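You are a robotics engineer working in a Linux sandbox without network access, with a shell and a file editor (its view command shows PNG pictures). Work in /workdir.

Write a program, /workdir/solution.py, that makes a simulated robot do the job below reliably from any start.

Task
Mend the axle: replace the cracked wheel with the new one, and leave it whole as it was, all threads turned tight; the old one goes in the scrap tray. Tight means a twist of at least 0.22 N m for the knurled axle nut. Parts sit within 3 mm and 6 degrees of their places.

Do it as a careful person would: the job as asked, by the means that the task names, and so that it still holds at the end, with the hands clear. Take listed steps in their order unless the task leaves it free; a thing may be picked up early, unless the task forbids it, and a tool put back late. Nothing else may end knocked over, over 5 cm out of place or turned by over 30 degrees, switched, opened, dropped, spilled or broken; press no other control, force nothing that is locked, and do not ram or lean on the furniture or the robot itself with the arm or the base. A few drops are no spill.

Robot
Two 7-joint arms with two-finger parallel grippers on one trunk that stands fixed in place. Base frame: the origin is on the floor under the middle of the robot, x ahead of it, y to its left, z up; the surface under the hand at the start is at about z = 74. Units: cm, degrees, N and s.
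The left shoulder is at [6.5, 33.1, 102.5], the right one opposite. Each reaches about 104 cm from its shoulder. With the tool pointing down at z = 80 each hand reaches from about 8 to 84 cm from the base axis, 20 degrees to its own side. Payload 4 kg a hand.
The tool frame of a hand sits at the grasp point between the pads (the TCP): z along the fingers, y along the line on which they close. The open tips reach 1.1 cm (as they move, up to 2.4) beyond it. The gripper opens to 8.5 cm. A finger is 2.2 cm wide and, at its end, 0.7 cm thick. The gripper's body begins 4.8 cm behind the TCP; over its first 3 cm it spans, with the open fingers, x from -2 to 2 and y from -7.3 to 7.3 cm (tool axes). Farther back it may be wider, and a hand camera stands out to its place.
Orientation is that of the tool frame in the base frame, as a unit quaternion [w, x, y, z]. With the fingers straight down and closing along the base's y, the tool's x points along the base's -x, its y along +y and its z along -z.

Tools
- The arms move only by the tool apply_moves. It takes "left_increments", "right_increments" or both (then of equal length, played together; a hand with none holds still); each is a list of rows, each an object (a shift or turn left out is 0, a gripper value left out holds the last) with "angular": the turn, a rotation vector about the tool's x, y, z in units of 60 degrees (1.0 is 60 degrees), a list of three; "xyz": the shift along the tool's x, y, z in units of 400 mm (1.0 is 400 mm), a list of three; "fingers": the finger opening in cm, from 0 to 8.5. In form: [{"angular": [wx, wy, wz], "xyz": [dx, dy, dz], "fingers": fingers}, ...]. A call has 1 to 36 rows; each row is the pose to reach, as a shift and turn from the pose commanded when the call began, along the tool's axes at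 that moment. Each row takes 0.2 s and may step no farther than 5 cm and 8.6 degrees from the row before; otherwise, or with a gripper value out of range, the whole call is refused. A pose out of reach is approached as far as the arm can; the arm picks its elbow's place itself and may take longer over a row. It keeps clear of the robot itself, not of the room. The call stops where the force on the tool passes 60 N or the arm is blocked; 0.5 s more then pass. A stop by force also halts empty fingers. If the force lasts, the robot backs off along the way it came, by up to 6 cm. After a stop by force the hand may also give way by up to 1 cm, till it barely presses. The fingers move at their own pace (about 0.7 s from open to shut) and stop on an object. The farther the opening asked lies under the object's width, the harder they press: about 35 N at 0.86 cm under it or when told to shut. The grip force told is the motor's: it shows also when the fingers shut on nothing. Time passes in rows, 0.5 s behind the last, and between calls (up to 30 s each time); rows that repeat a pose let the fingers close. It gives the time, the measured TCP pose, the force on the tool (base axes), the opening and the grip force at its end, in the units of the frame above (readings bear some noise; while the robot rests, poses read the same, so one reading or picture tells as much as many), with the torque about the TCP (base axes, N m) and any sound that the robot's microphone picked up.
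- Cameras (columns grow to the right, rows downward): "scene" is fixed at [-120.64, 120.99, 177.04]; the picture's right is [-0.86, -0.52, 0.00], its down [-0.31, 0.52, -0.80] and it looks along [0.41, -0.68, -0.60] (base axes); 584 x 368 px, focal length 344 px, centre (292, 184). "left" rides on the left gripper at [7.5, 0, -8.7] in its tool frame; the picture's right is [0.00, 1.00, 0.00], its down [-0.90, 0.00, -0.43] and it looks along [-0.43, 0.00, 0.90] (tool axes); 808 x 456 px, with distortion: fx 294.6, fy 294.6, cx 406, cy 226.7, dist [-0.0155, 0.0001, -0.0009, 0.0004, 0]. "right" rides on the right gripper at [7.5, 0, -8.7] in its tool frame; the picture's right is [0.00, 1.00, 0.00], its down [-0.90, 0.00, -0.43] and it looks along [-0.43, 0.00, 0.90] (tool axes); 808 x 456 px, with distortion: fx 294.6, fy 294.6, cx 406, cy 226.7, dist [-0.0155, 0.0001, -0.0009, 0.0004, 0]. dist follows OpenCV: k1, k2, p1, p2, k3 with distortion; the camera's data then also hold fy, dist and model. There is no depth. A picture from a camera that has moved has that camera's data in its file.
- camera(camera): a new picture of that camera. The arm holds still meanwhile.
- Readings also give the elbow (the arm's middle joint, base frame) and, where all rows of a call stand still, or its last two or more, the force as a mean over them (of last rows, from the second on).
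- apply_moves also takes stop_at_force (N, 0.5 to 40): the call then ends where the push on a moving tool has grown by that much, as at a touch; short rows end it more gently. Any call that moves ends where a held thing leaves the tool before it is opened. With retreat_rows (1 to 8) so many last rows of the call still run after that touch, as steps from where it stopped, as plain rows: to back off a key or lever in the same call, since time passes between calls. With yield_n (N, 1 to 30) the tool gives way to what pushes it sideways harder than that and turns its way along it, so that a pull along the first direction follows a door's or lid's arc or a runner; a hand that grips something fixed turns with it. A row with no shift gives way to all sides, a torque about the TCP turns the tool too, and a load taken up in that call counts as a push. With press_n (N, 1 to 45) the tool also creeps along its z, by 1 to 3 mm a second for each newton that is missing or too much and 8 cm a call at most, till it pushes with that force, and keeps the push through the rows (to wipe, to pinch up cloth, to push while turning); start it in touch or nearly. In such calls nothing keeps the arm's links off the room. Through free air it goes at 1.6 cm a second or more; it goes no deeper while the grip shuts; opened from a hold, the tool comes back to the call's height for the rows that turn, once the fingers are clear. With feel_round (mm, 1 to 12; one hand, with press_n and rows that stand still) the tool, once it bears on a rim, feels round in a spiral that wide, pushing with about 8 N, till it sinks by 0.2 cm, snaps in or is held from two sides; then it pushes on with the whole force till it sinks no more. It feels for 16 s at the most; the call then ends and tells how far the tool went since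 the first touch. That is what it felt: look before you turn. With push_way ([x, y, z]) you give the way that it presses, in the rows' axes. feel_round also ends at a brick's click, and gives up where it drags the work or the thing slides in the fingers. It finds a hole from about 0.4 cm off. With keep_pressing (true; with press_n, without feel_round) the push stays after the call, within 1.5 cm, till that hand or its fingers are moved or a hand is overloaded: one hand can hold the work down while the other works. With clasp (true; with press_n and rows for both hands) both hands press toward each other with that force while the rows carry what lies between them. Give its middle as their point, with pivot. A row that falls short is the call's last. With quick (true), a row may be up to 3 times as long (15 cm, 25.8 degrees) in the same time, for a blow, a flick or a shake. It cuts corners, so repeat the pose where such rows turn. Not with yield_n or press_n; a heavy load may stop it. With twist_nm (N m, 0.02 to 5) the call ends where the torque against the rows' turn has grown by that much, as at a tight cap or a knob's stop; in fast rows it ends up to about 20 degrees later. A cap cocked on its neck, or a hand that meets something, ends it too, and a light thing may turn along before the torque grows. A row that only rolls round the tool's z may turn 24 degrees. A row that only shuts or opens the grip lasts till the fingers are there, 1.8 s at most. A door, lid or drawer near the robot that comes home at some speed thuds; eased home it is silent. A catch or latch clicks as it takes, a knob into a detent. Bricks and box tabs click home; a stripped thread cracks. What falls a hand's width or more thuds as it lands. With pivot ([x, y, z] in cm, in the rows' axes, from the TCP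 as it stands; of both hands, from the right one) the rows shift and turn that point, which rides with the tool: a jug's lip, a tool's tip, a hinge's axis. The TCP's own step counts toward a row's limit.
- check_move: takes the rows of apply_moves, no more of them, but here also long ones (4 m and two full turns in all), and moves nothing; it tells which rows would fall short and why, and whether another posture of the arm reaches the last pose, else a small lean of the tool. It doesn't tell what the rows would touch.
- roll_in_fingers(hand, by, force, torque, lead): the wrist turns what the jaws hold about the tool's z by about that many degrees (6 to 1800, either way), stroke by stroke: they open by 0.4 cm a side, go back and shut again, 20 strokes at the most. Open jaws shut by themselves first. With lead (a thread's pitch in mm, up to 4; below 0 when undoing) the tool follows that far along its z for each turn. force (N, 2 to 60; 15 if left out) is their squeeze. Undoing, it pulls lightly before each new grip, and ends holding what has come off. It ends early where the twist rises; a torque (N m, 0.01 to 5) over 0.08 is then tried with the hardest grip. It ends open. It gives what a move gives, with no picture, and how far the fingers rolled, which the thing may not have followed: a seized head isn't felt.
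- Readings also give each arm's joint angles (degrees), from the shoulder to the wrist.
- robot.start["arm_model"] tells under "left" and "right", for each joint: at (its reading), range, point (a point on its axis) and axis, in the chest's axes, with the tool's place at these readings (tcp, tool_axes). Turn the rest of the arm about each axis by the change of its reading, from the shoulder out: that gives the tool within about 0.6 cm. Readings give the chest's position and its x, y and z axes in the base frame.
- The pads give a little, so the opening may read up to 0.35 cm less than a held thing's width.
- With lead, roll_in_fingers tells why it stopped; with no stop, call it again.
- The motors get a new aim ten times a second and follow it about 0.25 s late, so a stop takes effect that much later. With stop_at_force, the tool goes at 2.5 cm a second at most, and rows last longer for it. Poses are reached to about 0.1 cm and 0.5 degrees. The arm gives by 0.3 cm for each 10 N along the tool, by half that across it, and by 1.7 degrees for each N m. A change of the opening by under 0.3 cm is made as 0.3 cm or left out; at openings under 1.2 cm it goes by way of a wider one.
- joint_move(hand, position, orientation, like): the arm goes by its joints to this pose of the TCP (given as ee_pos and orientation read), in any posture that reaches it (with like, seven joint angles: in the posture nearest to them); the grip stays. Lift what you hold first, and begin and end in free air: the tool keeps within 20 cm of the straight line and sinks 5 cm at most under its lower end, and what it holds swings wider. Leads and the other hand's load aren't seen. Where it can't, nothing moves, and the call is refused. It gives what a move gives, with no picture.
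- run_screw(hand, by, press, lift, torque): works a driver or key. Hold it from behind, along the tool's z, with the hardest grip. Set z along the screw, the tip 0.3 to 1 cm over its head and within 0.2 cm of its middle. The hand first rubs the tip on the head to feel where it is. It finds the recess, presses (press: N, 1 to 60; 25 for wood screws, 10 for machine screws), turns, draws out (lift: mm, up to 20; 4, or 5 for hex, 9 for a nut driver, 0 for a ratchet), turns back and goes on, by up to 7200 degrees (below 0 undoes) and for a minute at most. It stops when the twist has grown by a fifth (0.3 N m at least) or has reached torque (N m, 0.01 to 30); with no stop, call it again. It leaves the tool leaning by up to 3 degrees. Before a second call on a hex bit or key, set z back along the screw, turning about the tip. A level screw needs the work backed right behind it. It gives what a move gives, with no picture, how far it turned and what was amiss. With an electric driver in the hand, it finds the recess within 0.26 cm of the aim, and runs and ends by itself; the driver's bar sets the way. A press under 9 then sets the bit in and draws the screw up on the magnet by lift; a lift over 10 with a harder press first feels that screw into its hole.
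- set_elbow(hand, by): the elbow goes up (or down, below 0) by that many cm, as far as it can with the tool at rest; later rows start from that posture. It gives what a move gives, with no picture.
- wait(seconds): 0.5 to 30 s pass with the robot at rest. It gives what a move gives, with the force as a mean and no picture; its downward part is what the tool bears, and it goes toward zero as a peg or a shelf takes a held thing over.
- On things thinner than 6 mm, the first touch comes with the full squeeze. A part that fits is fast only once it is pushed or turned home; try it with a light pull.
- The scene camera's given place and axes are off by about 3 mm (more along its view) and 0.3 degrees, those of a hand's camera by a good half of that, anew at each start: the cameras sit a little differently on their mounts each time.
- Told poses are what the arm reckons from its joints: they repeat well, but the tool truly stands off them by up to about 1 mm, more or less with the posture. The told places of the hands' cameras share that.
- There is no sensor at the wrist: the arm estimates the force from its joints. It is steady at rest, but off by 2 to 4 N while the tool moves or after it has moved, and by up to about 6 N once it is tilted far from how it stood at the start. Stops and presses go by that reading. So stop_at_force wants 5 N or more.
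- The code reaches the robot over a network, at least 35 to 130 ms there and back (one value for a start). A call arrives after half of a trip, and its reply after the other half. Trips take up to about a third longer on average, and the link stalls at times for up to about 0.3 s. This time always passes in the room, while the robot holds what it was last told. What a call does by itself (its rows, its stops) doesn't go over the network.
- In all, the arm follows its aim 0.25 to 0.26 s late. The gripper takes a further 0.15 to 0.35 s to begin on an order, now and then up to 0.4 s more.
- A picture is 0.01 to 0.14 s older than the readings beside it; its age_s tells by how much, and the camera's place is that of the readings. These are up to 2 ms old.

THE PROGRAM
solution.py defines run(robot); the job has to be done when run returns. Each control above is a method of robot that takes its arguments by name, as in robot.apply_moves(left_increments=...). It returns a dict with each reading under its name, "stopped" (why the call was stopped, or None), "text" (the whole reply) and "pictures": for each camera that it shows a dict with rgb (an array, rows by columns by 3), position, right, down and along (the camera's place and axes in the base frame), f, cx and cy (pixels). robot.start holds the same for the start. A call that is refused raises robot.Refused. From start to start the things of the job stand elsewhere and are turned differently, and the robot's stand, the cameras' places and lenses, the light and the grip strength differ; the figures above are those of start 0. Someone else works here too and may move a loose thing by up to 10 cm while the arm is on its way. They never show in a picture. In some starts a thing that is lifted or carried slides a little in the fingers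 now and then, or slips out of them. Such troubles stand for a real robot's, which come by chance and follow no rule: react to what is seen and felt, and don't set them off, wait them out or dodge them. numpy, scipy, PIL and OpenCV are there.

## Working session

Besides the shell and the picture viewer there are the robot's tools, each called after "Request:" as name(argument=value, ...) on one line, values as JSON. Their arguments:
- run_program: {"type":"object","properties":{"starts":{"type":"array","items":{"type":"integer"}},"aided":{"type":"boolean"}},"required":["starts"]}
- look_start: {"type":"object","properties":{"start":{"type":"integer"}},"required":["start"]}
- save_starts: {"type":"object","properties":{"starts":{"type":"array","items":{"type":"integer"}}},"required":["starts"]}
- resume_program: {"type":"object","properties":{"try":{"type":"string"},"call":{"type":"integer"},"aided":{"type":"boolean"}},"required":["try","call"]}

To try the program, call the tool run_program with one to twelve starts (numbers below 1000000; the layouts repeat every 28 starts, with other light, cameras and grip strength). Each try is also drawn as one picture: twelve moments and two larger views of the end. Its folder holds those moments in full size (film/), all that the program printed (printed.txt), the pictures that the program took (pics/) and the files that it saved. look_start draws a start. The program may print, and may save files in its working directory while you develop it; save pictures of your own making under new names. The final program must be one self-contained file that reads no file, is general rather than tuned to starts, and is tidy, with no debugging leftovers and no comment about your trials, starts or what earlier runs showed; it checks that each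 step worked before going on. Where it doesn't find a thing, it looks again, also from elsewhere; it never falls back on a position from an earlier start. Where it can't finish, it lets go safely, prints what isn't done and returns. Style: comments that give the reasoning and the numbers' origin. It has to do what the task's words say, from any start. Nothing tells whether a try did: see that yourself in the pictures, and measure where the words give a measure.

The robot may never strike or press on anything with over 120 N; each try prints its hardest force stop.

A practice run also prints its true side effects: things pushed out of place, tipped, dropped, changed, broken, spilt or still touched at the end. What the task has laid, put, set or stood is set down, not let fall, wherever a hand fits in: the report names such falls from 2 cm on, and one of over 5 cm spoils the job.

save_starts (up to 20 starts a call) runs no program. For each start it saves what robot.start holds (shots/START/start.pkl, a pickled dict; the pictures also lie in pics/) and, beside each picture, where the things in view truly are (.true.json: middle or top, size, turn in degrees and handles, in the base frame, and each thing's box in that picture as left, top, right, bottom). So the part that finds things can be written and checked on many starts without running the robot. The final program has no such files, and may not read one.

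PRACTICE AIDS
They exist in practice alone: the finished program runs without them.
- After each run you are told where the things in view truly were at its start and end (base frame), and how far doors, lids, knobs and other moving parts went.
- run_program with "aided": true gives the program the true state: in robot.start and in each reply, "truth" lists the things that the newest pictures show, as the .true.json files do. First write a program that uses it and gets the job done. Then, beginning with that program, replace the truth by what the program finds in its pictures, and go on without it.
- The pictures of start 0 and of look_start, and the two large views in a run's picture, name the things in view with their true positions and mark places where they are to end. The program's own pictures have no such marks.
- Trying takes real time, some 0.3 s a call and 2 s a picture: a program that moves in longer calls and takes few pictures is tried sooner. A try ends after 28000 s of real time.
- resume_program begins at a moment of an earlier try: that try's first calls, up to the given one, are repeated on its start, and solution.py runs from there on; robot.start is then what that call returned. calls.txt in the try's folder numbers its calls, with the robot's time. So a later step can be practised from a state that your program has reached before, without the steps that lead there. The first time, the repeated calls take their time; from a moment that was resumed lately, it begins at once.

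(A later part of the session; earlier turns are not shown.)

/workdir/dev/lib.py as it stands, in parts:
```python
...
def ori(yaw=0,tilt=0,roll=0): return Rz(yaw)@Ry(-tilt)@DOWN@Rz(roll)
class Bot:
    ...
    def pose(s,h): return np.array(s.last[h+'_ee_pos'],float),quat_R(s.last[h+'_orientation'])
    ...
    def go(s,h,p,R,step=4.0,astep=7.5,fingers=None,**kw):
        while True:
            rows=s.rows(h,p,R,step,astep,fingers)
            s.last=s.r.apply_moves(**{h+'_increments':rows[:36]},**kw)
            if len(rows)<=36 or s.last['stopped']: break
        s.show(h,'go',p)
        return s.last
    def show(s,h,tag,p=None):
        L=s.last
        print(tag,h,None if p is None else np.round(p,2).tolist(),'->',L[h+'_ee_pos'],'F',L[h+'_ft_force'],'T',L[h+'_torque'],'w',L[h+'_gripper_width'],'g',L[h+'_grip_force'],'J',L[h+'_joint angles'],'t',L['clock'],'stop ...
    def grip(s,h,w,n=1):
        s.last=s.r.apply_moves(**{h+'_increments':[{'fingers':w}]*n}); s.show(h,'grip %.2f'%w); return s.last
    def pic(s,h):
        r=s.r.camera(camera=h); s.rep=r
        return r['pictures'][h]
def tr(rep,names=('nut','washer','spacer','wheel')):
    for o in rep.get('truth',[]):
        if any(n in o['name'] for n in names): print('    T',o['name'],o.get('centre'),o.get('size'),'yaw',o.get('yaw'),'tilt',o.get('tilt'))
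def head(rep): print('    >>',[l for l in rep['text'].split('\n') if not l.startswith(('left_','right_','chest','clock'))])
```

```bash
cd /workdir/runs/004_start0; head -8 printed.txt; ls pics/*.png; cat > /workdir/dev/tile.py <<'E'
import sys,cv2,numpy as np
def tile(fs,cols=2,out='/workdir/dev/a.png',scale=1.0,gamma=1.0):
    a=[cv2.imread(f) if isinstance(f,str) else f for f in fs]
    a=[cv2.resize(x,None,fx=scale,fy=scale,interpolation=cv2.INTER_AREA if scale<1 else cv2.INTER_CUBIC) for x in a]
    H=max(x.shape[0] for x in a);W=max(x.shape[1] for x in a)
    a=[np.pad(x,((0,H-x.shape[0]),(0,W-x.shape[1]),(0,0))) for x in a]
    while len(a)%cols: a.append(a[0]*0)
    im=np.vstack([np.hstack(a[i:i+cols]) for i in range(0,len(a),cols)])
    cv2.imwrite(out,(255*(im/255.)**gamma).astype(np.uint8))
if __name__=='__main__': tile(sys.argv[3:],int(sys.argv[1]),scale=float(sys.argv[2]))
E
python3 /workdir/dev/tile.py 2 1 $(ls pics/*.png | grep -v 000_ | head -4)
```

```text
go left [55.0, 17.0, 112.0] -> [55.08, 16.89, 112.05] F [0.5, 1.0, -0.4] T [-0.16, -0.02, -0.12] w 8.52 g 0.0 J [33.4, 30.3, 31.5, 54.9, -15.4, 98.3, 172.1] t 3.0 stop None
go left [57.0, 17.0, 108.0] -> [56.97, 17.12, 107.98] F [1.2, 0.8, 0.1] T [-0.04, -0.03, 0.05] w 8.52 g 0.0 J [57.9, 21.8, 54.0, 84.6, -16.5, 62.4, 86.4] t 7.0 stop None
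go left [60.0, 17.0, 101.0] -> [59.92, 16.97, 100.96] F [1.7, 2.0, 1.2] T [-0.34, 0.37, -0.26] w 8.52 g 0.0 J [75.6, 29.6, 72.7, 110.2, -45.5, 25.1, 20.1] t 10.2 stop None
go right [52, -10, 104] -> [51.6, -9.88, 104.44] F [-0.2, 1.5, 1.0] T [-0.22, -0.17, 0.01] w 8.52 g 0.1 J [-23.8, 101.4, -147.0, 107.1, 87.0, 90.7, 175.4] t 14.6 stop None
go left [57.0, 17.0, 108.0] -> [57.02, 17.01, 107.98] F [1.5, 0.8, 0.8] T [-0.07, 0.09, -0.21] w 8.52 g 0.2 J [56.7, 21.9, 52.6, 84.0, -16.4, 62.9, 86.0] t 17.9 stop None
go left [60.0, 17.0, 102.0] -> [60.04, 17.05, 102.08] F [0.9, 0.1, 0.1] T [-0.06, 0.14, 0.01] w 5.04 g 0.0 J [28.4, 37.4, 25.5, 60.2, -15.4, 85.3, 173.8] t 21.1 stop None
go right [56, 0, 97] -> [51.97, -9.07, 103.7] F [-0.7, 1.0, 0.7] T [-0.19, -0.27, -0.05] w 8.52 g 0.1 J [-13.1, 106.7, -160.2, 107.4, 94.9, 104.2, 175.5] t 22.4 stop None
go left [60.0, 17.0, 95.9] -> [59.97, 17.01, 95.92] F [0.4, 1.0, -0.4] T [-0.32, 0.01, -0.06] w 5.04 g 0.0 J [23.8, 38.4, 14.1, 68.2, -8.8, 74.4, 169.8] t 23.9 stop None
pics/000_left.png
pics/000_right.png
pics/000_scene.png
pics/005_left.png
pics/008_right.png
pics/013_right.png
pics/016_right.png
pics/017_left.png
pics/020_right.png
pics/023_right.png
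pics/026_right.png
pics/029_right.png
```

View /workdir/dev/a.png

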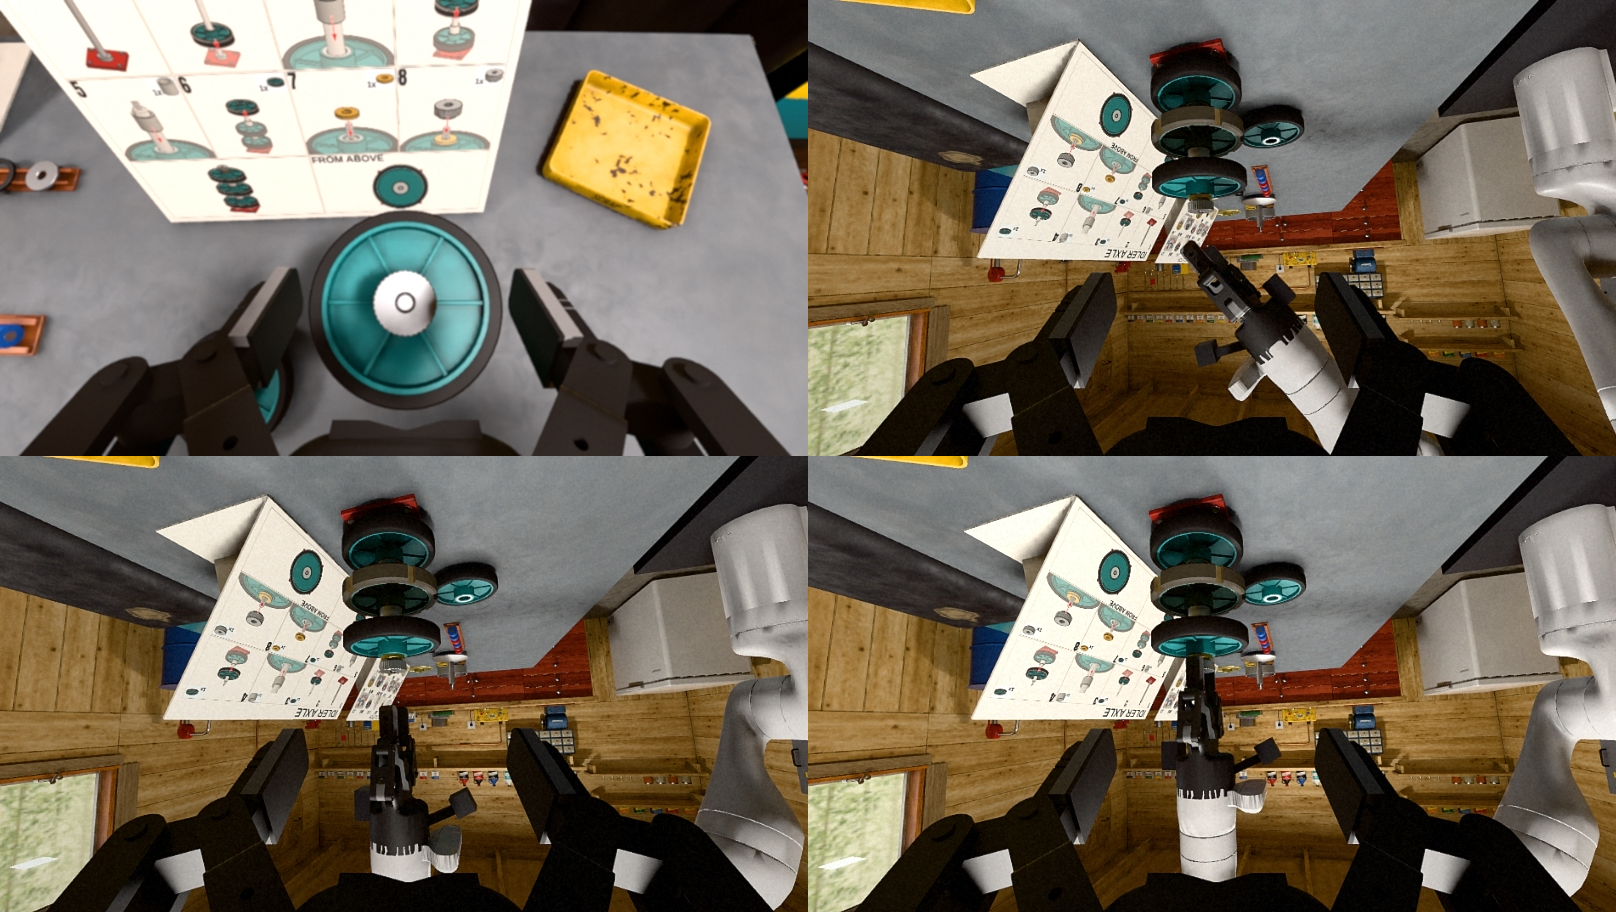

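```bash
cd /workdir; cat dev/lib.py > solution.py; cat >> solution.py <<'E'
def run(robot):
    b=Bot(robot)
    ax=np.array([60,17,0.])
    h='left'
    p,R=b.pose(h)
    b.go(h,[60,17,96.5],R)
    for k in range(4):
        b.last=robot.roll_in_fingers(hand=h,by=-1800,force=20,lead=-1.5); b.show(h,'roll'); head(b.last)
        b.pic('right'); tr(b.rep,['nut'])
        if b.last[h+'_gripper_width']<3.9: break
    p,R=b.pose(h)
    b.go(h,p+[0,0,3],R,step=1); b.pic(h); b.pic('right'); tr(b.rep,['nut'])
E
cat runs/004_start0/calls.txt | tail -4
```

```text
19 97.5 s roll_in_fingers
20 97.6 s camera
21 177.3 s roll_in_fingers
22 177.4 s camera
```

Request:
resume_program(try="004_start0", call=22, aided=true)

```text
start 0: the program ran to its end; ended at 455 s after 12 calls; force stops 0; side effects: none; picture: runs/005_start0/film.png
truly, at the start (base frame, cm): wheel middle [60.0, 17.0, 77.8], turned -90.0 degrees; wheel middle [50.6, 36.4, 76.2], turned 62.0 degrees; wheel middle [60.0, 17.0, 91.0], turned -90.0 degrees; brass axle washer middle [60.0, 17.0, 93.4], turned -90.0 degrees; knurled axle nut middle [60.0, 17.0, 94.5], turned -90.0 degrees; cracked wheel middle [60.0, 17.0, 84.4], turned -90.0 degrees; scrap tray top [81.0, -13.6, 74.4], turned -117.0 degrees
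truly, at the end (base frame, cm): wheel middle [60.0, 17.0, 77.8], turned -90.0 degrees; axle spacer middle [60.0, 17.0, 81.1], turned -89.0 degrees; wheel middle [50.6, 36.4, 76.2], turned 62.0 degrees; axle spacer middle [60.0, 17.0, 87.7], turned -89.0 degrees; wheel middle [60.0, 17.0, 91.0], turned -88.0 degrees; brass axle washer middle [60.0, 17.0, 93.4], turned -88.0 degrees; knurled axle nut middle [60.0, 17.0, 95.4], turned 68.0 degrees; cracked wheel middle [60.0, 17.0, 84.4], turned -89.0 degrees; scrap tray top [81.0, -13.6, 74.4], turned -117.0 degrees; axle leaflet middle [80.6, 28.1, 87.3], turned -88.0 degrees; scrap tray middle [81.0, -13.6, 75.4], turned -117.0 degrees
go left [60.0, 17.0, 96.5] -> [60.06, 17.06, 96.48] F [1.2, 1.3, 0.6] T [-0.28, 0.02, -0.03] w 5.28 g 0.0 J [37.4, 42.9, 43.7, 67.0, -28.1, 81.0, -167.3] t 178.2 stop None
roll left None -> [60.02, 17.11, 96.99] F [0.2, 0.2, -0.3] T [0.0, -0.1, 0.05] w 5.28 g 0.0 J [34.4, 41.2, 37.5, 66.7, -24.3, 80.2, -159.9] t 250.6 stop None
    >> ['fingers rolled: -710.0', 'strokes: 5']
    T knurled axle nut [60.0, 17.0, 95.4] [3.6, 3.6, 1.6] yaw 69.0 tilt 0
roll left None -> [60.01, 17.26, 97.22] F [2.2, 1.0, 1.1] T [-0.22, 0.21, 0.09] w 5.37 g 0.1 J [6.8, 39.5, -18.0, 65.1, 10.7, 77.4, 53.1] t 329.4 stop None
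    >> ['fingers rolled: -305.0', 'strokes: 7']
    T knurled axle nut [60.0, 17.0, 95.4] [3.6, 3.6, 1.6] yaw 72.0 tilt 0
roll left None -> [59.95, 17.03, 97.47] F [0.1, 0.3, 0.6] T [-0.23, 0.0, 0.0] w 5.31 g 0.0 J [21.2, 38.1, 10.8, 65.4, -7.9, 77.8, -61.2] t 399.5 stop None
    >> ['fingers rolled: -489.0', 'strokes: 8']
    T knurled axle nut [60.0, 17.0, 95.4] [3.6, 3.6, 1.6] yaw 72.0 tilt 0
roll left None -> [59.99, 17.07, 97.53] F [1.7, 0.9, 0.4] T [-0.22, 0.25, 0.0] w 5.4 g 0.1 J [5.7, 39.8, -20.6, 64.6, 12.4, 78.1, 62.1] t 452.8 stop it turns too hard, or the strokes slip, at about 0.62 N m
    >> ['fingers rolled: -196.0', 'strokes: 6', 'stopped: it turns too hard, or the strokes slip, at about 0.62 N m']
    T knurled axle nut [60.0, 17.0, 95.4] [3.6, 3.6, 1.6] yaw 68.0 tilt 0
go left [59.99, 17.07, 100.53] -> [60.03, 17.07, 100.53] F [1.0, 0.4, -0.2] T [-0.11, 0.01, -0.05] w 5.4 g 0.0 J [6.0, 38.9, -20.7, 60.6, 12.0, 82.9, 62.6] t 454.3 stop None
    T knurled axle nut [60.0, 17.0, 95.4] [3.6, 3.6, 1.6] yaw 68.0 tilt 0
```

```bash
cd /workdir/runs/005_start0; ls pics/*.png; python3 - <<'E'
import sys,glob; sys.path.insert(0,'/workdir/dev')
from tile import *
fs=sorted(glob.glob('pics/*right.png'))
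L=sorted(glob.glob('pics/*left.png'))
tile([cv2.resize(cv2.imread(f)[130:290,330:460][::-1,::-1],None,fx=3,fy=3,interpolation=cv2.INTER_CUBIC) for f in fs[-4:]]+[cv2.resize(cv2.imread(L[-1])[150:310,340:470],None,fx=3,fy=3,interpolation=cv2.INTER_CUBIC)],5,gamma=.7)
E
```

```text
pics/030_right.png
pics/034_right.png
pics/037_right.png
pics/040_right.png
pics/043_right.png
pics/045_left.png
pics/046_right.png
```

View /workdir/dev/a.png

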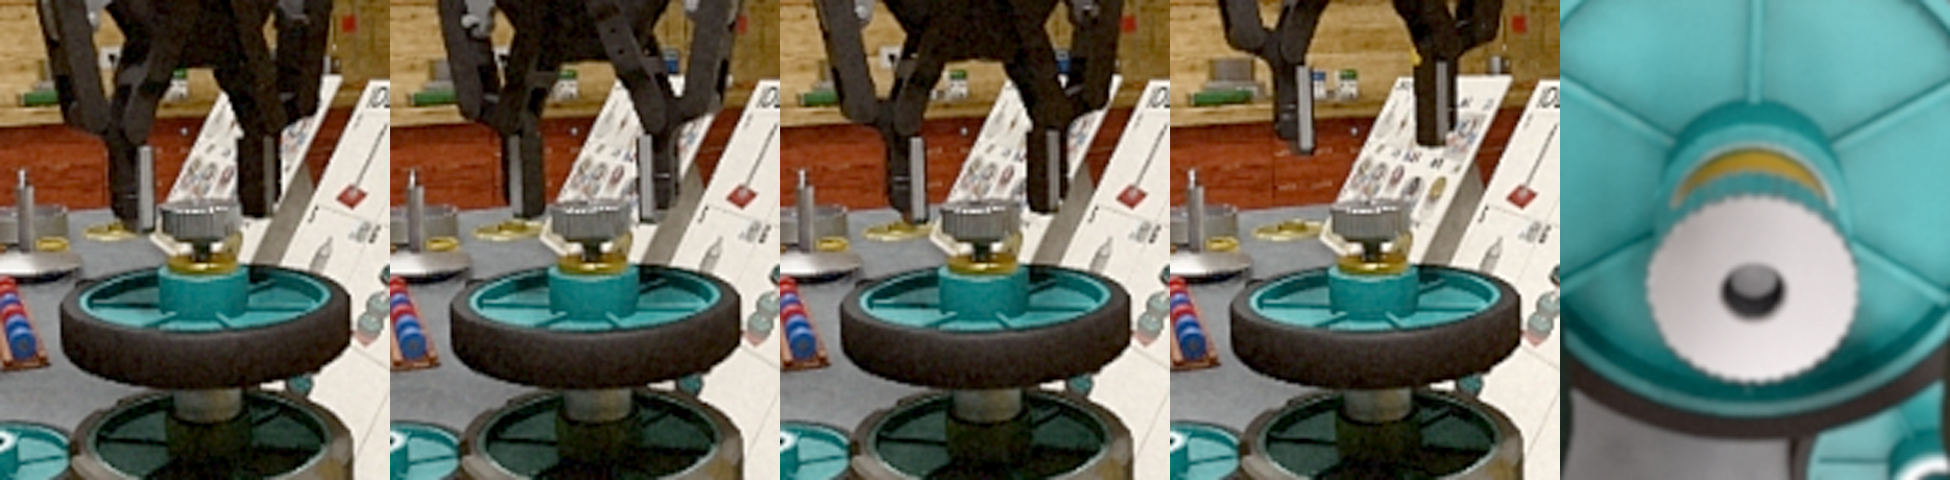

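```bash
cd /workdir; cat dev/lib.py > solution.py; cat >> solution.py <<'E'
def run(robot):
    b=Bot(robot)
    h='left'
    b.pic('right')
    p,R=b.pose(h)
    b.go(h,[60,17.05,96.8],R,step=1)
    b.grip(h,2.9); tr(b.last,['nut'])
    p,R=b.pose(h)
    for k in range(3):
        b.go(h,p+[0,0,0.15*(k+1)],R,step=.1,stop_at_force=10); tr(b.last,['nut'])
    b.go(h,p+[0,0,2],R,step=.2,stop_at_force=10); tr(b.last,['nut']); head(b.last)
    b.pic(h)
E
tail -2 runs/005_start0/calls.txt
```

```text
33 454.4 s camera
34 454.5 s camera
```

Request:
resume_program(try="005_start0", call=34, aided=true)

```text
start 0: the program ran to its end; ended at 464 s after 8 calls; force stops 0; side effects: axle nut is still touched; picture: runs/006_start0/film.png
truly, at the start (base frame, cm): wheel middle [60.0, 17.0, 77.8], turned -90.0 degrees; wheel middle [50.6, 36.4, 76.2], turned 62.0 degrees; wheel middle [60.0, 17.0, 91.0], turned -90.0 degrees; brass axle washer middle [60.0, 17.0, 93.4], turned -90.0 degrees; knurled axle nut middle [60.0, 17.0, 94.5], turned -90.0 degrees; cracked wheel middle [60.0, 17.0, 84.4], turned -90.0 degrees; scrap tray top [81.0, -13.6, 74.4], turned -117.0 degrees
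truly, at the end (base frame, cm): wheel middle [60.0, 17.0, 77.8], turned -90.0 degrees; axle spacer middle [60.0, 17.0, 81.1], turned -89.0 degrees; wheel middle [50.6, 36.4, 76.2], turned 62.0 degrees; axle spacer middle [60.0, 17.0, 87.7], turned -89.0 degrees; wheel middle [60.0, 17.0, 91.0], turned -88.0 degrees; brass axle washer middle [60.0, 17.0, 93.4], turned -88.0 degrees; knurled axle nut middle [60.0, 17.1, 97.5], turned 68.0 degrees; cracked wheel middle [60.0, 17.0, 84.4], turned -89.0 degrees; scrap tray top [81.0, -13.6, 74.4], turned -117.0 degrees; axle leaflet middle [80.6, 28.1, 87.3], turned -88.0 degrees; scrap tray middle [81.0, -13.6, 75.4], turned -117.0 degrees
go left [60.0, 17.05, 96.8] -> [59.99, 17.03, 96.78] F [1.1, 0.9, 0.8] T [-0.32, 0.05, -0.03] w 5.4 g 0.0 J [5.8, 40.1, -20.5, 65.4, 12.4, 77.1, 62.0] t 456.0 stop None
grip 2.90 left None -> [60.04, 17.03, 96.83] F [1.3, 0.9, 0.9] T [-0.35, 0.03, 0.0] w 3.6 g 20.9 J [5.8, 40.1, -20.5, 65.4, 12.4, 77.0, 61.9] t 458.1 stop None
    T knurled axle nut [60.0, 17.0, 95.4] [3.6, 3.6, 1.6] yaw 68.0 tilt 0
go left [60.04, 17.03, 96.98] -> [60.04, 17.03, 96.83] F [1.4, 0.9, -1.2] T [-0.37, 0.02, 0.02] w 3.6 g 20.5 J [5.8, 40.1, -20.5, 65.4, 12.4, 77.0, 61.9] t 459.1 stop None
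    T knurled axle nut [60.0, 17.0, 95.4] [3.6, 3.6, 1.6] yaw 68.0 tilt 0
go left [60.04, 17.03, 97.13] -> [60.03, 17.01, 97.24] F [0.4, 0.8, -1.0] T [-0.26, -0.05, 0.0] w 3.6 g 21.1 J [5.8, 39.9, -20.5, 64.9, 12.4, 77.6, 62.0] t 460.3 stop None
    T knurled axle nut [60.0, 17.0, 95.8] [3.6, 3.6, 1.6] yaw 68.0 tilt 0
go left [60.04, 17.03, 97.28] -> [60.02, 17.02, 97.23] F [0.2, 0.8, -0.7] T [-0.19, -0.05, -0.03] w 3.6 g 20.5 J [5.8, 39.9, -20.5, 64.8, 12.4, 77.7, 62.0] t 461.1 stop None
    T knurled axle nut [60.0, 17.0, 95.8] [3.6, 3.6, 1.6] yaw 68.0 tilt 0
go left [60.04, 17.03, 98.83] -> [59.99, 17.08, 98.92] F [0.8, 0.6, -1.1] T [-0.28, 0.01, -0.01] w 3.6 g 20.5 J [5.9, 39.3, -20.6, 62.9, 12.2, 80.2, 62.3] t 463.5 stop None
    T knurled axle nut [60.0, 17.1, 97.4] [3.6, 3.6, 1.6] yaw 68.0 tilt 0
    >> ["left joints allow a turn about the tool's z of: [130.0, -270.0]"]
```

```bash
cd /workdir; cat >> dev/lib.py <<'E'
def turn(b,h,deg,lead=0.15,step=20,fingers=None,**kw):
    n=int(np.ceil(abs(deg)/step))
    rows=[{'angular':[0,0,deg*k/n/60],'xyz':[0,0,lead*deg/360*k/n/40]} for k in range(1,n+1)]
    if fingers is not None:
        for r in rows: r['fingers']=fingers
    b.last=b.r.apply_moves(**{h+'_increments':rows},**kw)
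    L=b.last
    nut=[(o['centre'],o['yaw'],o['tilt']) for o in L.get('truth',[]) if 'nut' in o['name']]
    print('turn',deg,L[h+'_ee_pos'],'F',L[h+'_ft_force'],'T',L[h+'_torque'],'w',L[h+'_gripper_width'],'j7',L[h+'_joint angles'][6],'t',L['clock'],L['stopped'],nut)
E
cat dev/lib.py > solution.py; cat >> solution.py <<'E'
def run(robot):
    b=Bot(robot)
    ax=np.array([60,17,0.])
    h='left'
    b.go(h,ax+[0,0,102],ori(0,0,0),fingers=5.0); b.pic(h)
    b.go(h,ax+[0,0,95.9],ori(0,0,0),step=2)
    b.go(h,ax+[0,0,95.9],ori(0,0,0),step=2)
    b.grip(h,2.5)
    for k in range(8): turn(b,h,-3)
    turn(b,h,-306)
    for k in range(7):
        b.grip(h,4.6)
        turn(b,h,330,lead=0,step=23)
        b.grip(h,2.9)
        if k<5: turn(b,h,-330,twist_nm=0.3)
        else:
            for j in range(6): turn(b,h,-55,twist_nm=0.3)
    p,R=b.pose(h)
    b.go(h,p+[0,0,2],R,step=.2,stop_at_force=10); tr(b.last,['nut']); head(b.last)
E
```

```text
(no output)
```

Request:
run_program(starts=[0], aided=true)

```text
start 0: the program ran to its end; ended at 131 s after 53 calls; force stops 0; side effects: axle nut is still touched; picture: runs/007_start0/film.png
truly, at the start (base frame, cm): wheel middle [60.0, 17.0, 77.8], turned -90.0 degrees; wheel middle [50.6, 36.4, 76.2], turned 62.0 degrees; wheel middle [60.0, 17.0, 91.0], turned -90.0 degrees; brass axle washer middle [60.0, 17.0, 93.4], turned -90.0 degrees; knurled axle nut middle [60.0, 17.0, 94.5], turned -90.0 degrees; cracked wheel middle [60.0, 17.0, 84.4], turned -90.0 degrees; scrap tray top [81.0, -13.6, 74.4], turned -117.0 degrees
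truly, at the end (base frame, cm): wheel middle [60.0, 17.0, 77.8], turned -90.0 degrees; wheel middle [50.6, 36.4, 76.2], turned 62.0 degrees; wheel middle [60.0, 17.0, 91.0], turned -85.0 degrees; brass axle washer middle [60.0, 17.0, 93.4], turned -84.0 degrees; knurled axle nut middle [60.0, 16.9, 97.5], turned 29.0 degrees; cracked wheel middle [60.0, 17.0, 84.4], turned -87.0 degrees; scrap tray top [81.0, -13.6, 74.4], turned -117.0 degrees; axle leaflet middle [80.6, 28.1, 87.3], turned -88.0 degrees; scrap tray middle [81.0, -13.6, 75.4], turned -117.0 degrees
.9, 0.7] T [-0.13, 0.15, -0.17] w 3.6 g 20.5 J [-10.8, 53.7, -68.4, 65.0, 48.6, 89.1, 133.2] t 102.3 stop None
turn -55 [59.99, 17.04, 96.84] F [0.8, 3.6, 1.8] T [-0.24, 0.04, -0.06] w 3.6 j7 96.6 t 103.6 None [([60.0, 17.0, 95.3], 145.0, 0)]
turn -55 [60.02, 17.03, 96.87] F [0.7, 3.7, 0.0] T [-0.09, 0.15, -0.05] w 3.6 j7 61.2 t 104.9 None [([60.0, 17.0, 95.3], -160.0, 0)]
turn -55 [60.06, 17.07, 96.88] F [0.3, 4.7, 0.5] T [-0.35, 0.01, 0.0] w 3.6 j7 25.4 t 106.2 None [([60.0, 17.0, 95.3], -106.0, 0)]
turn -55 [60.06, 17.07, 96.91] F [-0.6, 4.3, -0.6] T [-0.12, 0.12, 0.09] w 3.6 j7 -23.6 t 107.7 None [([60.0, 17.0, 95.4], -51.0, 0)]
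turn -55 [60.01, 17.08, 96.89] F [-0.5, 4.7, -0.1] T [-0.06, 0.11, -0.02] w 3.6 j7 -74.9 t 109.2 None [([60.0, 17.0, 95.4], 5.0, 0)]
turn -55 [59.95, 17.04, 96.89] F [-2.4, 4.9, 1.1] T [-0.12, 0.08, 0.02] w 3.6 j7 -127.5 t 110.8 None [([60.0, 17.0, 95.4], 60.0, 0)]
grip 4.60 left None -> [59.95, 17.03, 96.9] F [0.8, 1.1, 1.2] T [-0.19, -0.14, -0.12] w 4.59 g 0.1 J [49.5, 63.2, 95.0, 68.3, -65.8, 103.5, -127.7] t 112.8 stop None
turn 330 [60.02, 17.01, 96.87] F [0.9, 0.7, 0.9] T [-0.14, -0.02, -0.13] w 4.59 j7 133.0 t 118.4 None [([60.0, 17.0, 95.4], 60.0, 0)]
grip 2.90 left None -> [60.05, 17.05, 96.87] F [0.7, 3.2, 1.3] T [-0.12, -0.01, 0.04] w 3.57 g 20.3 J [-10.8, 54.0, -69.3, 64.9, 49.4, 89.5, 132.9] t 119.6 stop None
turn -55 [60.06, 17.09, 96.89] F [0.7, 3.7, -0.7] T [-0.03, 0.1, -0.02] w 3.57 j7 96.5 t 120.8 None [([60.0, 17.0, 95.4], 114.0, 0)]
turn -55 [60.02, 17.08, 96.9] F [0.6, 3.7, -0.5] T [0.01, 0.04, 0.04] w 3.57 j7 60.7 t 122.2 None [([60.0, 17.0, 95.4], 169.0, 0)]
turn -55 [59.99, 17.04, 96.97] F [-2.0, 4.4, 0.7] T [-0.08, 0.02, 0.05] w 3.57 j7 24.6 t 123.4 None [([60.0, 17.0, 95.4], -136.0, 0)]
turn -55 [59.99, 17.02, 96.97] F [-3.0, 4.2, 0.1] T [-0.05, -0.06, -0.03] w 3.57 j7 -24.1 t 124.9 None [([60.0, 17.0, 95.4], -81.0, 0)]
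turn -55 [60.02, 16.99, 97.01] F [-0.9, 3.0, -2.3] T [-0.2, -0.04, 0.13] w 3.57 j7 -75.2 t 126.5 None [([60.0, 17.0, 95.5], -26.0, 0)]
turn -55 [60.03, 17.01, 97.08] F [0.2, 3.7, -0.7] T [0.08, -0.06, 0.03] w 3.57 j7 -127.5 t 128.7 None [([60.0, 17.0, 95.5], 29.0, 0)]
go left [60.03, 17.01, 99.08] -> [60.05, 16.95, 99.02] F [1.3, 0.8, -1.6] T [-0.08, 0.15, 0.0] w 3.57 g 20.6 J [48.2, 58.0, 88.3, 65.2, -60.0, 101.7, -130.3] t 131.3 stop None
    T knurled axle nut [60.0, 16.9, 97.5] [3.6, 3.6, 1.6] yaw 29.0 tilt 1
    >> ["left joints allow a turn about the tool's z of: [340.0, -50.0]"]
```

```bash
cd /workdir; cat runs/007_start0/printed.txt | grep -v '^grip' | cut -c1-200
```

```text
go left [60.0, 17.0, 102.0] -> [60.1, 17.0, 102.05] F [0.1, 0.3, 0.0] T [-0.16, -0.02, 0.02] w 5.04 g 0.2 J [29.7, 38.1, 28.4, 59.6, -17.0, 86.2, 174.4] t 2.6 stop None
go left [60.0, 17.0, 95.9] -> [59.94, 17.04, 95.82] F [1.6, 0.9, -0.8] T [-0.18, 0.17, 0.02] w 5.04 g 0.0 J [23.0, 38.1, 12.7, 68.6, -8.1, 73.8, 169.7] t 4.1 stop None
go left [60.0, 17.0, 95.9] -> [59.96, 16.9, 95.96] F [1.0, 0.6, -0.6] T [-0.29, 0.08, -0.03] w 5.04 g 0.1 J [22.8, 38.4, 12.6, 67.9, -8.4, 74.6, 169.2] t 4.9 stop None
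turn -3 [59.97, 17.09, 96.0] F [0.9, 4.1, 1.3] T [-0.07, -0.01, -0.08] w 3.6 j7 166.5 t 6.9 None [([60.0, 17.0, 94.5], -87.0, 0)]
turn -3 [59.97, 17.08, 96.0] F [0.8, 4.1, 1.7] T [-0.1, -0.08, -0.15] w 3.6 j7 163.8 t 7.7 None [([60.0, 17.0, 94.5], -84.0, 0)]
turn -3 [59.97, 17.08, 96.01] F [1.1, 4.3, 1.3] T [-0.12, 0.08, -0.17] w 3.6 j7 161.0 t 8.5 None [([60.0, 17.0, 94.5], -81.0, 0)]
turn -3 [59.97, 17.08, 96.01] F [1.1, 4.5, 0.9] T [-0.24, 0.06, -0.13] w 3.6 j7 158.5 t 9.3 None [([60.0, 17.0, 94.5], -79.0, 0)]
turn -3 [59.97, 17.08, 96.01] F [1.0, 4.4, 1.2] T [-0.32, 0.06, -0.16] w 3.6 j7 155.5 t 10.1 None [([60.0, 17.0, 94.5], -75.0, 0)]
turn -3 [59.97, 17.08, 96.01] F [0.8, 4.4, 1.5] T [-0.31, -0.03, -0.13] w 3.6 j7 152.5 t 10.9 None [([60.0, 17.0, 94.5], -72.0, 0)]
turn -3 [59.97, 17.07, 96.01] F [0.2, 4.7, 2.7] T [-0.17, -0.1, -0.11] w 3.6 j7 150.2 t 11.8 None [([60.0, 17.0, 94.5], -70.0, 0)]
turn -3 [59.97, 17.07, 96.01] F [-0.1, 4.5, 2.1] T [-0.24, -0.07, -0.08] w 3.6 j7 147.2 t 12.6 None [([60.0, 17.0, 94.5], -66.0, 0)]
turn -306 [59.97, 17.08, 96.14] F [-0.3, 6.4, 1.7] T [-0.24, -0.06, 0.01] w 3.6 j7 -130.0 t 18.2 None [([60.0, 17.0, 94.6], -120.0, 0)]
turn 330 [60.03, 16.94, 96.11] F [-0.1, 0.4, -1.3] T [-0.1, -0.11, -0.08] w 4.56 j7 130.1 t 25.7 None [([60.0, 17.0, 94.6], -120.0, 0)]
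turn -330 [59.94, 17.08, 96.2] F [-4.3, 5.2, -1.6] T [-0.19, 0.19, -0.12] w 3.51 j7 -134.2 t 32.3 None [([60.0, 17.0, 94.7], -152.0, 0)]
turn 330 [60.03, 16.91, 96.25] F [-0.1, 1.1, 0.1] T [-0.15, 0.0, 0.07] w 4.56 j7 130.1 t 39.6 None [([60.0, 17.0, 94.7], -152.0, 0)]
turn -330 [59.98, 17.08, 96.37] F [0.7, 4.9, -1.7] T [-0.11, 0.03, -0.07] w 3.57 j7 -134.3 t 49.3 None [([60.0, 17.0, 94.9], 179.0, 0)]
turn 330 [60.06, 16.97, 96.38] F [0.7, -0.1, 0.4] T [-0.06, 0.11, -0.05] w 4.59 j7 130.5 t 56.5 None [([60.0, 17.0, 94.9], 180.0, 0)]
turn -330 [59.97, 17.06, 96.51] F [-0.3, 4.6, -2.0] T [-0.02, 0.1, -0.06] w 3.6 j7 -134.1 t 63.1 None [([60.0, 17.0, 95.0], 149.0, 0)]
turn 330 [60.05, 16.97, 96.48] F [1.3, 0.5, 0.7] T [0.01, 0.2, -0.08] w 4.56 j7 130.2 t 71.0 None [([60.0, 17.0, 95.0], 150.0, 0)]
turn -330 [59.93, 17.1, 96.66] F [-3.8, 5.5, -2.1] T [-0.3, 0.08, -0.01] w 3.51 j7 -134.5 t 78.2 None [([60.0, 17.0, 95.1], 118.0, 0)]
turn 330 [60.03, 16.95, 96.65] F [0.3, 1.1, 0.1] T [-0.15, -0.02, 0.12] w 4.56 j7 130.3 t 85.8 None [([60.0, 17.0, 95.1], 119.0, 0)]
turn -330 [60.0, 17.06, 96.8] F [-0.2, 4.9, -0.8] T [-0.27, -0.02, -0.06] w 3.57 j7 -135.3 t 92.7 None [([60.0, 17.0, 95.3], 89.0, 0)]
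turn 330 [59.98, 16.95, 96.81] F [0.3, 0.1, 0.8] T [-0.08, 0.15, -0.15] w 4.59 j7 133.3 t 100.6 None [([60.0, 17.0, 95.3], 90.0, 0)]
turn -55 [59.99, 17.04, 96.84] F [0.8, 3.6, 1.8] T [-0.24, 0.04, -0.06] w 3.6 j7 96.6 t 103.6 None [([60.0, 17.0, 95.3], 145.0, 0)]
turn -55 [60.02, 17.03, 96.87] F [0.7, 3.7, 0.0] T [-0.09, 0.15, -0.05] w 3.6 j7 61.2 t 104.9 None [([60.0, 17.0, 95.3], -160.0, 0)]
turn -55 [60.06, 17.07, 96.88] F [0.3, 4.7, 0.5] T [-0.35, 0.01, 0.0] w 3.6 j7 25.4 t 106.2 None [([60.0, 17.0, 95.3], -106.0, 0)]
turn -55 [60.06, 17.07, 96.91] F [-0.6, 4.3, -0.6] T [-0.12, 0.12, 0.09] w 3.6 j7 -23.6 t 107.7 None [([60.0, 17.0, 95.4], -51.0, 0)]
turn -55 [60.01, 17.08, 96.89] F [-0.5, 4.7, -0.1] T [-0.06, 0.11, -0.02] w 3.6 j7 -74.9 t 109.2 None [([60.0, 17.0, 95.4], 5.0, 0)]
turn -55 [59.95, 17.04, 96.89] F [-2.4, 4.9, 1.1] T [-0.12, 0.08, 0.02] w 3.6 j7 -127.5 t 110.8 None [([60.0, 17.0, 95.4], 60.0, 0)]
turn 330 [60.02, 17.01, 96.87] F [0.9, 0.7, 0.9] T [-0.14, -0.02, -0.13] w 4.59 j7 133.0 t 118.4 None [([60.0, 17.0, 95.4], 60.0, 0)]
turn -55 [60.06, 17.09, 96.89] F [0.7, 3.7, -0.7] T [-0.03, 0.1, -0.02] w 3.57 j7 96.5 t 120.8 None [([60.0, 17.0, 95.4], 114.0, 0)]
turn -55 [60.02, 17.08, 96.9] F [0.6, 3.7, -0.5] T [0.01, 0.04, 0.04] w 3.57 j7 60.7 t 122.2 None [([60.0, 17.0, 95.4], 169.0, 0)]
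turn -55 [59.99, 17.04, 96.97] F [-2.0, 4.4, 0.7] T [-0.08, 0.02, 0.05] w 3.57 j7 24.6 t 123.4 None [([60.0, 17.0, 95.4], -136.0, 0)]
turn -55 [59.99, 17.02, 96.97] F [-3.0, 4.2, 0.1] T [-0.05, -0.06, -0.03] w 3.57 j7 -24.1 t 124.9 None [([60.0, 17.0, 95.4], -81.0, 0)]
turn -55 [60.02, 16.99, 97.01] F [-0.9, 3.0, -2.3] T [-0.2, -0.04, 0.13] w 3.57 j7 -75.2 t 126.5 None [([60.0, 17.0, 95.5], -26.0, 0)]
turn -55 [60.03, 17.01, 97.08] F [0.2, 3.7, -0.7] T [0.08, -0.06, 0.03] w 3.57 j7 -127.5 t 128.7 None [([60.0, 17.0, 95.5], 29.0, 0)]
go left [60.03, 17.01, 99.08] -> [60.05, 16.95, 99.02] F [1.3, 0.8, -1.6] T [-0.08, 0.15, 0.0] w 3.57 g 20.6 J [48.2, 58.0, 88.3, 65.2, -60.0, 101.7, -130.3] t 131.3 stop None
    T knurled axle nut [60.0, 16.9, 97.5] [3.6, 3.6, 1.6] yaw 29.0 tilt 1
    >> ["left joints allow a turn about the tool's z of: [340.0, -50.0]"]
```

```bash
cd /workdir; cat dev/lib.py > solution.py; cat >> solution.py <<'E'
def run(robot):
    b=Bot(robot)
    h='left'
    b.pic(h)
    p,R=b.pose(h)
    b.go(h,[60.1,17.0,96.3],R,step=.2,stop_at_force=6); tr(b.last,['nut']); head(b.last)
    turn(b,h,60,lead=0)
    for k in range(12):
        turn(b,h,220,twist_nm=0.2); head(b.last)
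        if b.last['stopped']: break
        b.grip(h,4.6)
        turn(b,h,-220,lead=0,step=23)
        b.grip(h,2.5)
    for k in range(10):
        b.last=robot.wait(seconds=1.5); b.show(h,'wait')
        turn(b,h,3)
E
```

```text
(no output)
```

Request:
resume_program(try="007_start0", call=53, aided=true)

```text
start 0: the program ran to its end; ended at 232 s after 48 calls; force stops 0; side effects: axle nut is still touched; picture: runs/008_start0/film.png
truly, at the start (base frame, cm): wheel middle [60.0, 17.0, 77.8], turned -90.0 degrees; wheel middle [50.6, 36.4, 76.2], turned 62.0 degrees; wheel middle [60.0, 17.0, 91.0], turned -90.0 degrees; brass axle washer middle [60.0, 17.0, 93.4], turned -90.0 degrees; knurled axle nut middle [60.0, 17.0, 94.5], turned -90.0 degrees; cracked wheel middle [60.0, 17.0, 84.4], turned -90.0 degrees; scrap tray top [81.0, -13.6, 74.4], turned -117.0 degrees
truly, at the end (base frame, cm): wheel middle [60.0, 17.0, 77.8], turned -90.0 degrees; wheel middle [50.6, 36.4, 76.2], turned 62.0 degrees; wheel middle [60.0, 17.0, 91.0], turned -85.0 degrees; brass axle washer middle [60.0, 17.0, 93.4], turned -84.0 degrees; knurled axle nut middle [60.0, 17.0, 94.7], turned -64.0 degrees; cracked wheel middle [60.0, 17.0, 84.4], turned -87.0 degrees; scrap tray top [81.0, -13.6, 74.4], turned -117.0 degrees; axle leaflet middle [80.6, 28.1, 87.3], turned -88.0 degrees; scrap tray middle [81.0, -13.6, 75.4], turned -117.0 degrees
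7 g 31.7 J [4.9, 40.4, -23.1, 66.5, 15.5, 76.3, 5.3] t 207.9 stop None
turn 3 [59.93, 17.16, 96.28] F [0.6, 1.2, 1.4] T [-0.11, 0.0, 0.03] w 3.57 j7 8.1 t 208.7 None [([60.0, 17.0, 94.7], -40.0, 0)]
wait left None -> [59.93, 17.16, 96.28] F [0.6, 1.1, 1.9] T [-0.04, 0.08, -0.02] w 3.57 g 31.7 J [4.6, 40.5, -23.8, 66.5, 16.0, 76.4, 8.1] t 210.8 stop None
turn 3 [59.93, 17.16, 96.27] F [1.5, 1.2, 1.2] T [-0.09, -0.09, -0.22] w 3.57 j7 10.8 t 211.6 None [([60.0, 17.0, 94.7], -43.0, 0)]
wait left None -> [59.93, 17.16, 96.27] F [1.8, 0.8, 1.0] T [-0.15, -0.07, -0.16] w 3.57 g 32.1 J [4.3, 40.6, -24.5, 66.5, 16.4, 76.4, 10.8] t 213.7 stop None
turn 3 [59.94, 17.17, 96.27] F [1.1, 0.2, 1.4] T [-0.23, -0.11, 0.06] w 3.57 j7 13.4 t 214.5 None [([60.0, 17.0, 94.7], -46.0, 0)]
wait left None -> [59.94, 17.17, 96.27] F [0.8, 0.8, 1.8] T [-0.18, 0.06, 0.01] w 3.57 g 32.1 J [4.0, 40.7, -25.1, 66.5, 16.8, 76.5, 13.4] t 216.6 stop None
turn 3 [59.94, 17.17, 96.27] F [0.9, 0.0, 1.3] T [0.03, 0.01, -0.11] w 3.57 j7 16.2 t 217.4 None [([60.0, 17.0, 94.7], -49.0, 0)]
wait left None -> [59.94, 17.17, 96.27] F [0.5, 0.4, 2.0] T [0.02, 0.09, -0.11] w 3.57 g 31.1 J [3.7, 40.8, -25.8, 66.4, 17.3, 76.6, 16.2] t 219.5 stop None
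turn 3 [59.94, 17.18, 96.27] F [1.4, 0.0, 1.2] T [-0.1, 0.04, 0.03] w 3.57 j7 19.0 t 220.3 None [([60.0, 17.0, 94.7], -52.0, 0)]
wait left None -> [59.95, 17.18, 96.27] F [0.9, 0.3, 1.3] T [-0.16, -0.08, 0.04] w 3.57 g 32.7 J [3.4, 41.0, -26.5, 66.4, 17.8, 76.7, 19.1] t 222.4 stop None
turn 3 [59.95, 17.18, 96.27] F [1.4, 0.2, 1.1] T [0.0, 0.27, -0.06] w 3.57 j7 21.8 t 223.2 None [([60.0, 17.0, 94.7], -55.0, 0)]
wait left None -> [59.95, 17.18, 96.27] F [0.4, 0.8, 2.0] T [0.0, 0.16, -0.05] w 3.57 g 31.8 J [3.1, 41.1, -27.1, 66.4, 18.2, 76.7, 21.8] t 225.3 stop None
turn 3 [59.95, 17.19, 96.26] F [1.7, 0.2, 0.7] T [-0.12, -0.01, 0.11] w 3.57 j7 24.4 t 226.1 None [([60.0, 17.0, 94.7], -58.0, 0)]
wait left None -> [59.95, 17.19, 96.26] F [1.5, 0.0, 0.8] T [-0.17, -0.08, 0.16] w 3.57 g 31.6 J [2.8, 41.2, -27.8, 66.4, 18.7, 76.8, 24.5] t 228.2 stop None
turn 3 [59.96, 17.19, 96.26] F [3.0, 1.3, 1.5] T [-0.03, 0.29, 0.02] w 3.57 j7 27.1 t 229.0 None [([60.0, 17.0, 94.7], -61.0, 0)]
wait left None -> [59.96, 17.19, 96.26] F [4.7, 0.8, 0.4] T [-0.09, 0.22, 0.02] w 3.57 g 31.9 J [2.4, 41.2, -28.4, 66.5, 19.2, 76.7, 27.1] t 231.1 stop None
turn 3 [59.96, 17.19, 96.26] F [4.0, 1.2, 1.5] T [-0.07, 0.13, 0.05] w 3.57 j7 29.7 t 231.9 None [([60.0, 17.0, 94.7], -64.0, 0)]
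```

```bash
cd /workdir; cat runs/008_start0/printed.txt | grep -v '^grip' | grep -v "joints allow.*\"\]$"| cut -c1-200
```

```text
go left [60.1, 17.0, 96.3] -> [60.04, 17.05, 96.91] F [0.7, 1.4, 0.1] T [-0.1, 0.08, 0.13] w 3.57 g 21.2 J [48.8, 59.2, 87.4, 68.0, -60.3, 99.2, -129.1] t 134.7 stop stopped in row 14 (left hand): the
    T knurled axle nut [60.0, 17.0, 95.4] [3.6, 3.6, 1.6] yaw 28.0 tilt 0
turn 60 [60.01, 17.02, 96.89] F [-2.0, 3.0, 1.4] T [-0.15, 0.03, 0.04] w 3.57 j7 -86.0 t 136.1 None [([60.0, 17.0, 95.3], -32.0, 0)]
turn 220 [60.06, 17.13, 96.78] F [-3.2, 5.1, -0.9] T [-0.09, 0.01, 0.01] w 3.51 j7 82.7 t 140.5 None [([60.0, 17.0, 95.2], 108.0, 0)]
turn -220 [60.05, 16.94, 96.77] F [1.2, -0.3, 0.4] T [-0.11, -0.08, 0.04] w 4.56 j7 -78.7 t 146.2 None [([60.0, 17.0, 95.2], 107.0, 0)]
turn 220 [60.09, 17.2, 96.68] F [-2.6, 4.7, -1.1] T [-0.04, -0.13, 0.05] w 3.57 j7 82.6 t 151.2 None [([60.0, 17.0, 95.2], -113.0, 0)]
turn -220 [60.03, 16.87, 96.71] F [1.1, 0.5, 0.6] T [-0.21, 0.2, -0.08] w 4.56 j7 -77.9 t 156.7 None [([60.0, 17.0, 95.1], -114.0, 0)]
turn 220 [60.15, 17.24, 96.6] F [-0.8, 3.6, 1.0] T [-0.19, -0.2, 0.16] w 3.6 j7 82.7 t 161.4 None [([60.0, 17.0, 95.1], 26.0, 0)]
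turn -220 [60.0, 16.97, 96.62] F [1.5, 1.2, 1.4] T [-0.19, 0.28, 0.04] w 4.59 j7 -78.9 t 166.1 None [([60.0, 17.0, 95.1], 26.0, 0)]
turn 220 [60.1, 17.2, 96.5] F [-1.8, 5.1, 0.6] T [-0.04, 0.06, 0.16] w 3.57 j7 82.8 t 170.8 None [([60.0, 17.0, 95.0], 167.0, 0)]
turn -220 [60.01, 16.98, 96.53] F [0.6, 1.1, 0.2] T [-0.2, -0.06, 0.17] w 4.56 j7 -77.4 t 176.8 None [([60.0, 17.0, 95.0], 166.0, 0)]
turn 220 [60.09, 17.17, 96.43] F [-3.0, 4.2, 0.0] T [-0.11, -0.22, -0.01] w 3.51 j7 82.2 t 181.5 None [([60.0, 17.0, 94.9], -53.0, 0)]
turn -220 [60.0, 16.96, 96.49] F [0.8, 0.5, 0.0] T [0.01, 0.04, 0.08] w 4.65 j7 -78.5 t 187.2 None [([60.0, 17.0, 94.9], -53.0, 0)]
turn 220 [60.12, 17.21, 96.34] F [-1.5, 4.9, -0.2] T [-0.02, 0.04, 0.01] w 3.57 j7 82.4 t 192.2 None [([60.0, 17.0, 94.8], 86.0, 0)]
turn -220 [59.99, 16.92, 96.37] F [0.5, 0.4, 1.2] T [-0.07, 0.04, -0.02] w 4.65 j7 -77.5 t 197.9 None [([60.0, 17.0, 94.8], 86.0, 0)]
turn 220 [59.92, 17.15, 96.28] F [-0.5, 1.0, 1.5] T [-0.24, 0.19, 0.02] w 3.57 j7 3.0 t 202.9 stopped in row 7 (left hand): the torque grew by the amount asked; the commanded pose is now the measured 
    >> ["left joints allow a turn about the tool's z of: [200.0, -220.0]", 'stopped in row 7 (left hand): the torque grew by the amount asked; the commanded pose is now the measured one']
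wait left None -> [59.92, 17.15, 96.28] F [0.2, 1.3, 1.8] T [-0.31, 0.07, 0.05] w 3.57 g 31.8 J [5.2, 40.3, -22.5, 66.5, 15.1, 76.2, 2.9] t 205.0 stop None
turn 3 [59.93, 17.15, 96.28] F [0.1, 0.7, 1.8] T [-0.14, 0.2, -0.14] w 3.57 j7 5.3 t 205.8 None [([60.0, 17.0, 94.7], -37.0, 0)]
wait left None -> [59.93, 17.15, 96.28] F [0.8, 1.0, 1.0] T [-0.23, 0.14, -0.11] w 3.57 g 31.7 J [4.9, 40.4, -23.1, 66.5, 15.5, 76.3, 5.3] t 207.9 stop None
turn 3 [59.93, 17.16, 96.28] F [0.6, 1.2, 1.4] T [-0.11, 0.0, 0.03] w 3.57 j7 8.1 t 208.7 None [([60.0, 17.0, 94.7], -40.0, 0)]
wait left None -> [59.93, 17.16, 96.28] F [0.6, 1.1, 1.9] T [-0.04, 0.08, -0.02] w 3.57 g 31.7 J [4.6, 40.5, -23.8, 66.5, 16.0, 76.4, 8.1] t 210.8 stop None
turn 3 [59.93, 17.16, 96.27] F [1.5, 1.2, 1.2] T [-0.09, -0.09, -0.22] w 3.57 j7 10.8 t 211.6 None [([60.0, 17.0, 94.7], -43.0, 0)]
wait left None -> [59.93, 17.16, 96.27] F [1.8, 0.8, 1.0] T [-0.15, -0.07, -0.16] w 3.57 g 32.1 J [4.3, 40.6, -24.5, 66.5, 16.4, 76.4, 10.8] t 213.7 stop None
turn 3 [59.94, 17.17, 96.27] F [1.1, 0.2, 1.4] T [-0.23, -0.11, 0.06] w 3.57 j7 13.4 t 214.5 None [([60.0, 17.0, 94.7], -46.0, 0)]
wait left None -> [59.94, 17.17, 96.27] F [0.8, 0.8, 1.8] T [-0.18, 0.06, 0.01] w 3.57 g 32.1 J [4.0, 40.7, -25.1, 66.5, 16.8, 76.5, 13.4] t 216.6 stop None
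turn 3 [59.94, 17.17, 96.27] F [0.9, 0.0, 1.3] T [0.03, 0.01, -0.11] w 3.57 j7 16.2 t 217.4 None [([60.0, 17.0, 94.7], -49.0, 0)]
wait left None -> [59.94, 17.17, 96.27] F [0.5, 0.4, 2.0] T [0.02, 0.09, -0.11] w 3.57 g 31.1 J [3.7, 40.8, -25.8, 66.4, 17.3, 76.6, 16.2] t 219.5 stop None
turn 3 [59.94, 17.18, 96.27] F [1.4, 0.0, 1.2] T [-0.1, 0.04, 0.03] w 3.57 j7 19.0 t 220.3 None [([60.0, 17.0, 94.7], -52.0, 0)]
wait left None -> [59.95, 17.18, 96.27] F [0.9, 0.3, 1.3] T [-0.16, -0.08, 0.04] w 3.57 g 32.7 J [3.4, 41.0, -26.5, 66.4, 17.8, 76.7, 19.1] t 222.4 stop None
turn 3 [59.95, 17.18, 96.27] F [1.4, 0.2, 1.1] T [0.0, 0.27, -0.06] w 3.57 j7 21.8 t 223.2 None [([60.0, 17.0, 94.7], -55.0, 0)]
wait left None -> [59.95, 17.18, 96.27] F [0.4, 0.8, 2.0] T [0.0, 0.16, -0.05] w 3.57 g 31.8 J [3.1, 41.1, -27.1, 66.4, 18.2, 76.7, 21.8] t 225.3 stop None
turn 3 [59.95, 17.19, 96.26] F [1.7, 0.2, 0.7] T [-0.12, -0.01, 0.11] w 3.57 j7 24.4 t 226.1 None [([60.0, 17.0, 94.7], -58.0, 0)]
wait left None -> [59.95, 17.19, 96.26] F [1.5, 0.0, 0.8] T [-0.17, -0.08, 0.16] w 3.57 g 31.6 J [2.8, 41.2, -27.8, 66.4, 18.7, 76.8, 24.5] t 228.2 stop None
turn 3 [59.96, 17.19, 96.26] F [3.0, 1.3, 1.5] T [-0.03, 0.29, 0.02] w 3.57 j7 27.1 t 229.0 None [([60.0, 17.0, 94.7], -61.0, 0)]
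wait left None -> [59.96, 17.19, 96.26] F [4.7, 0.8, 0.4] T [-0.09, 0.22, 0.02] w 3.57 g 31.9 J [2.4, 41.2, -28.4, 66.5, 19.2, 76.7, 27.1] t 231.1 stop None
turn 3 [59.96, 17.19, 96.26] F [4.0, 1.2, 1.5] T [-0.07, 0.13, 0.05] w 3.57 j7 29.7 t 231.9 None [([60.0, 17.0, 94.7], -64.0, 0)]
```

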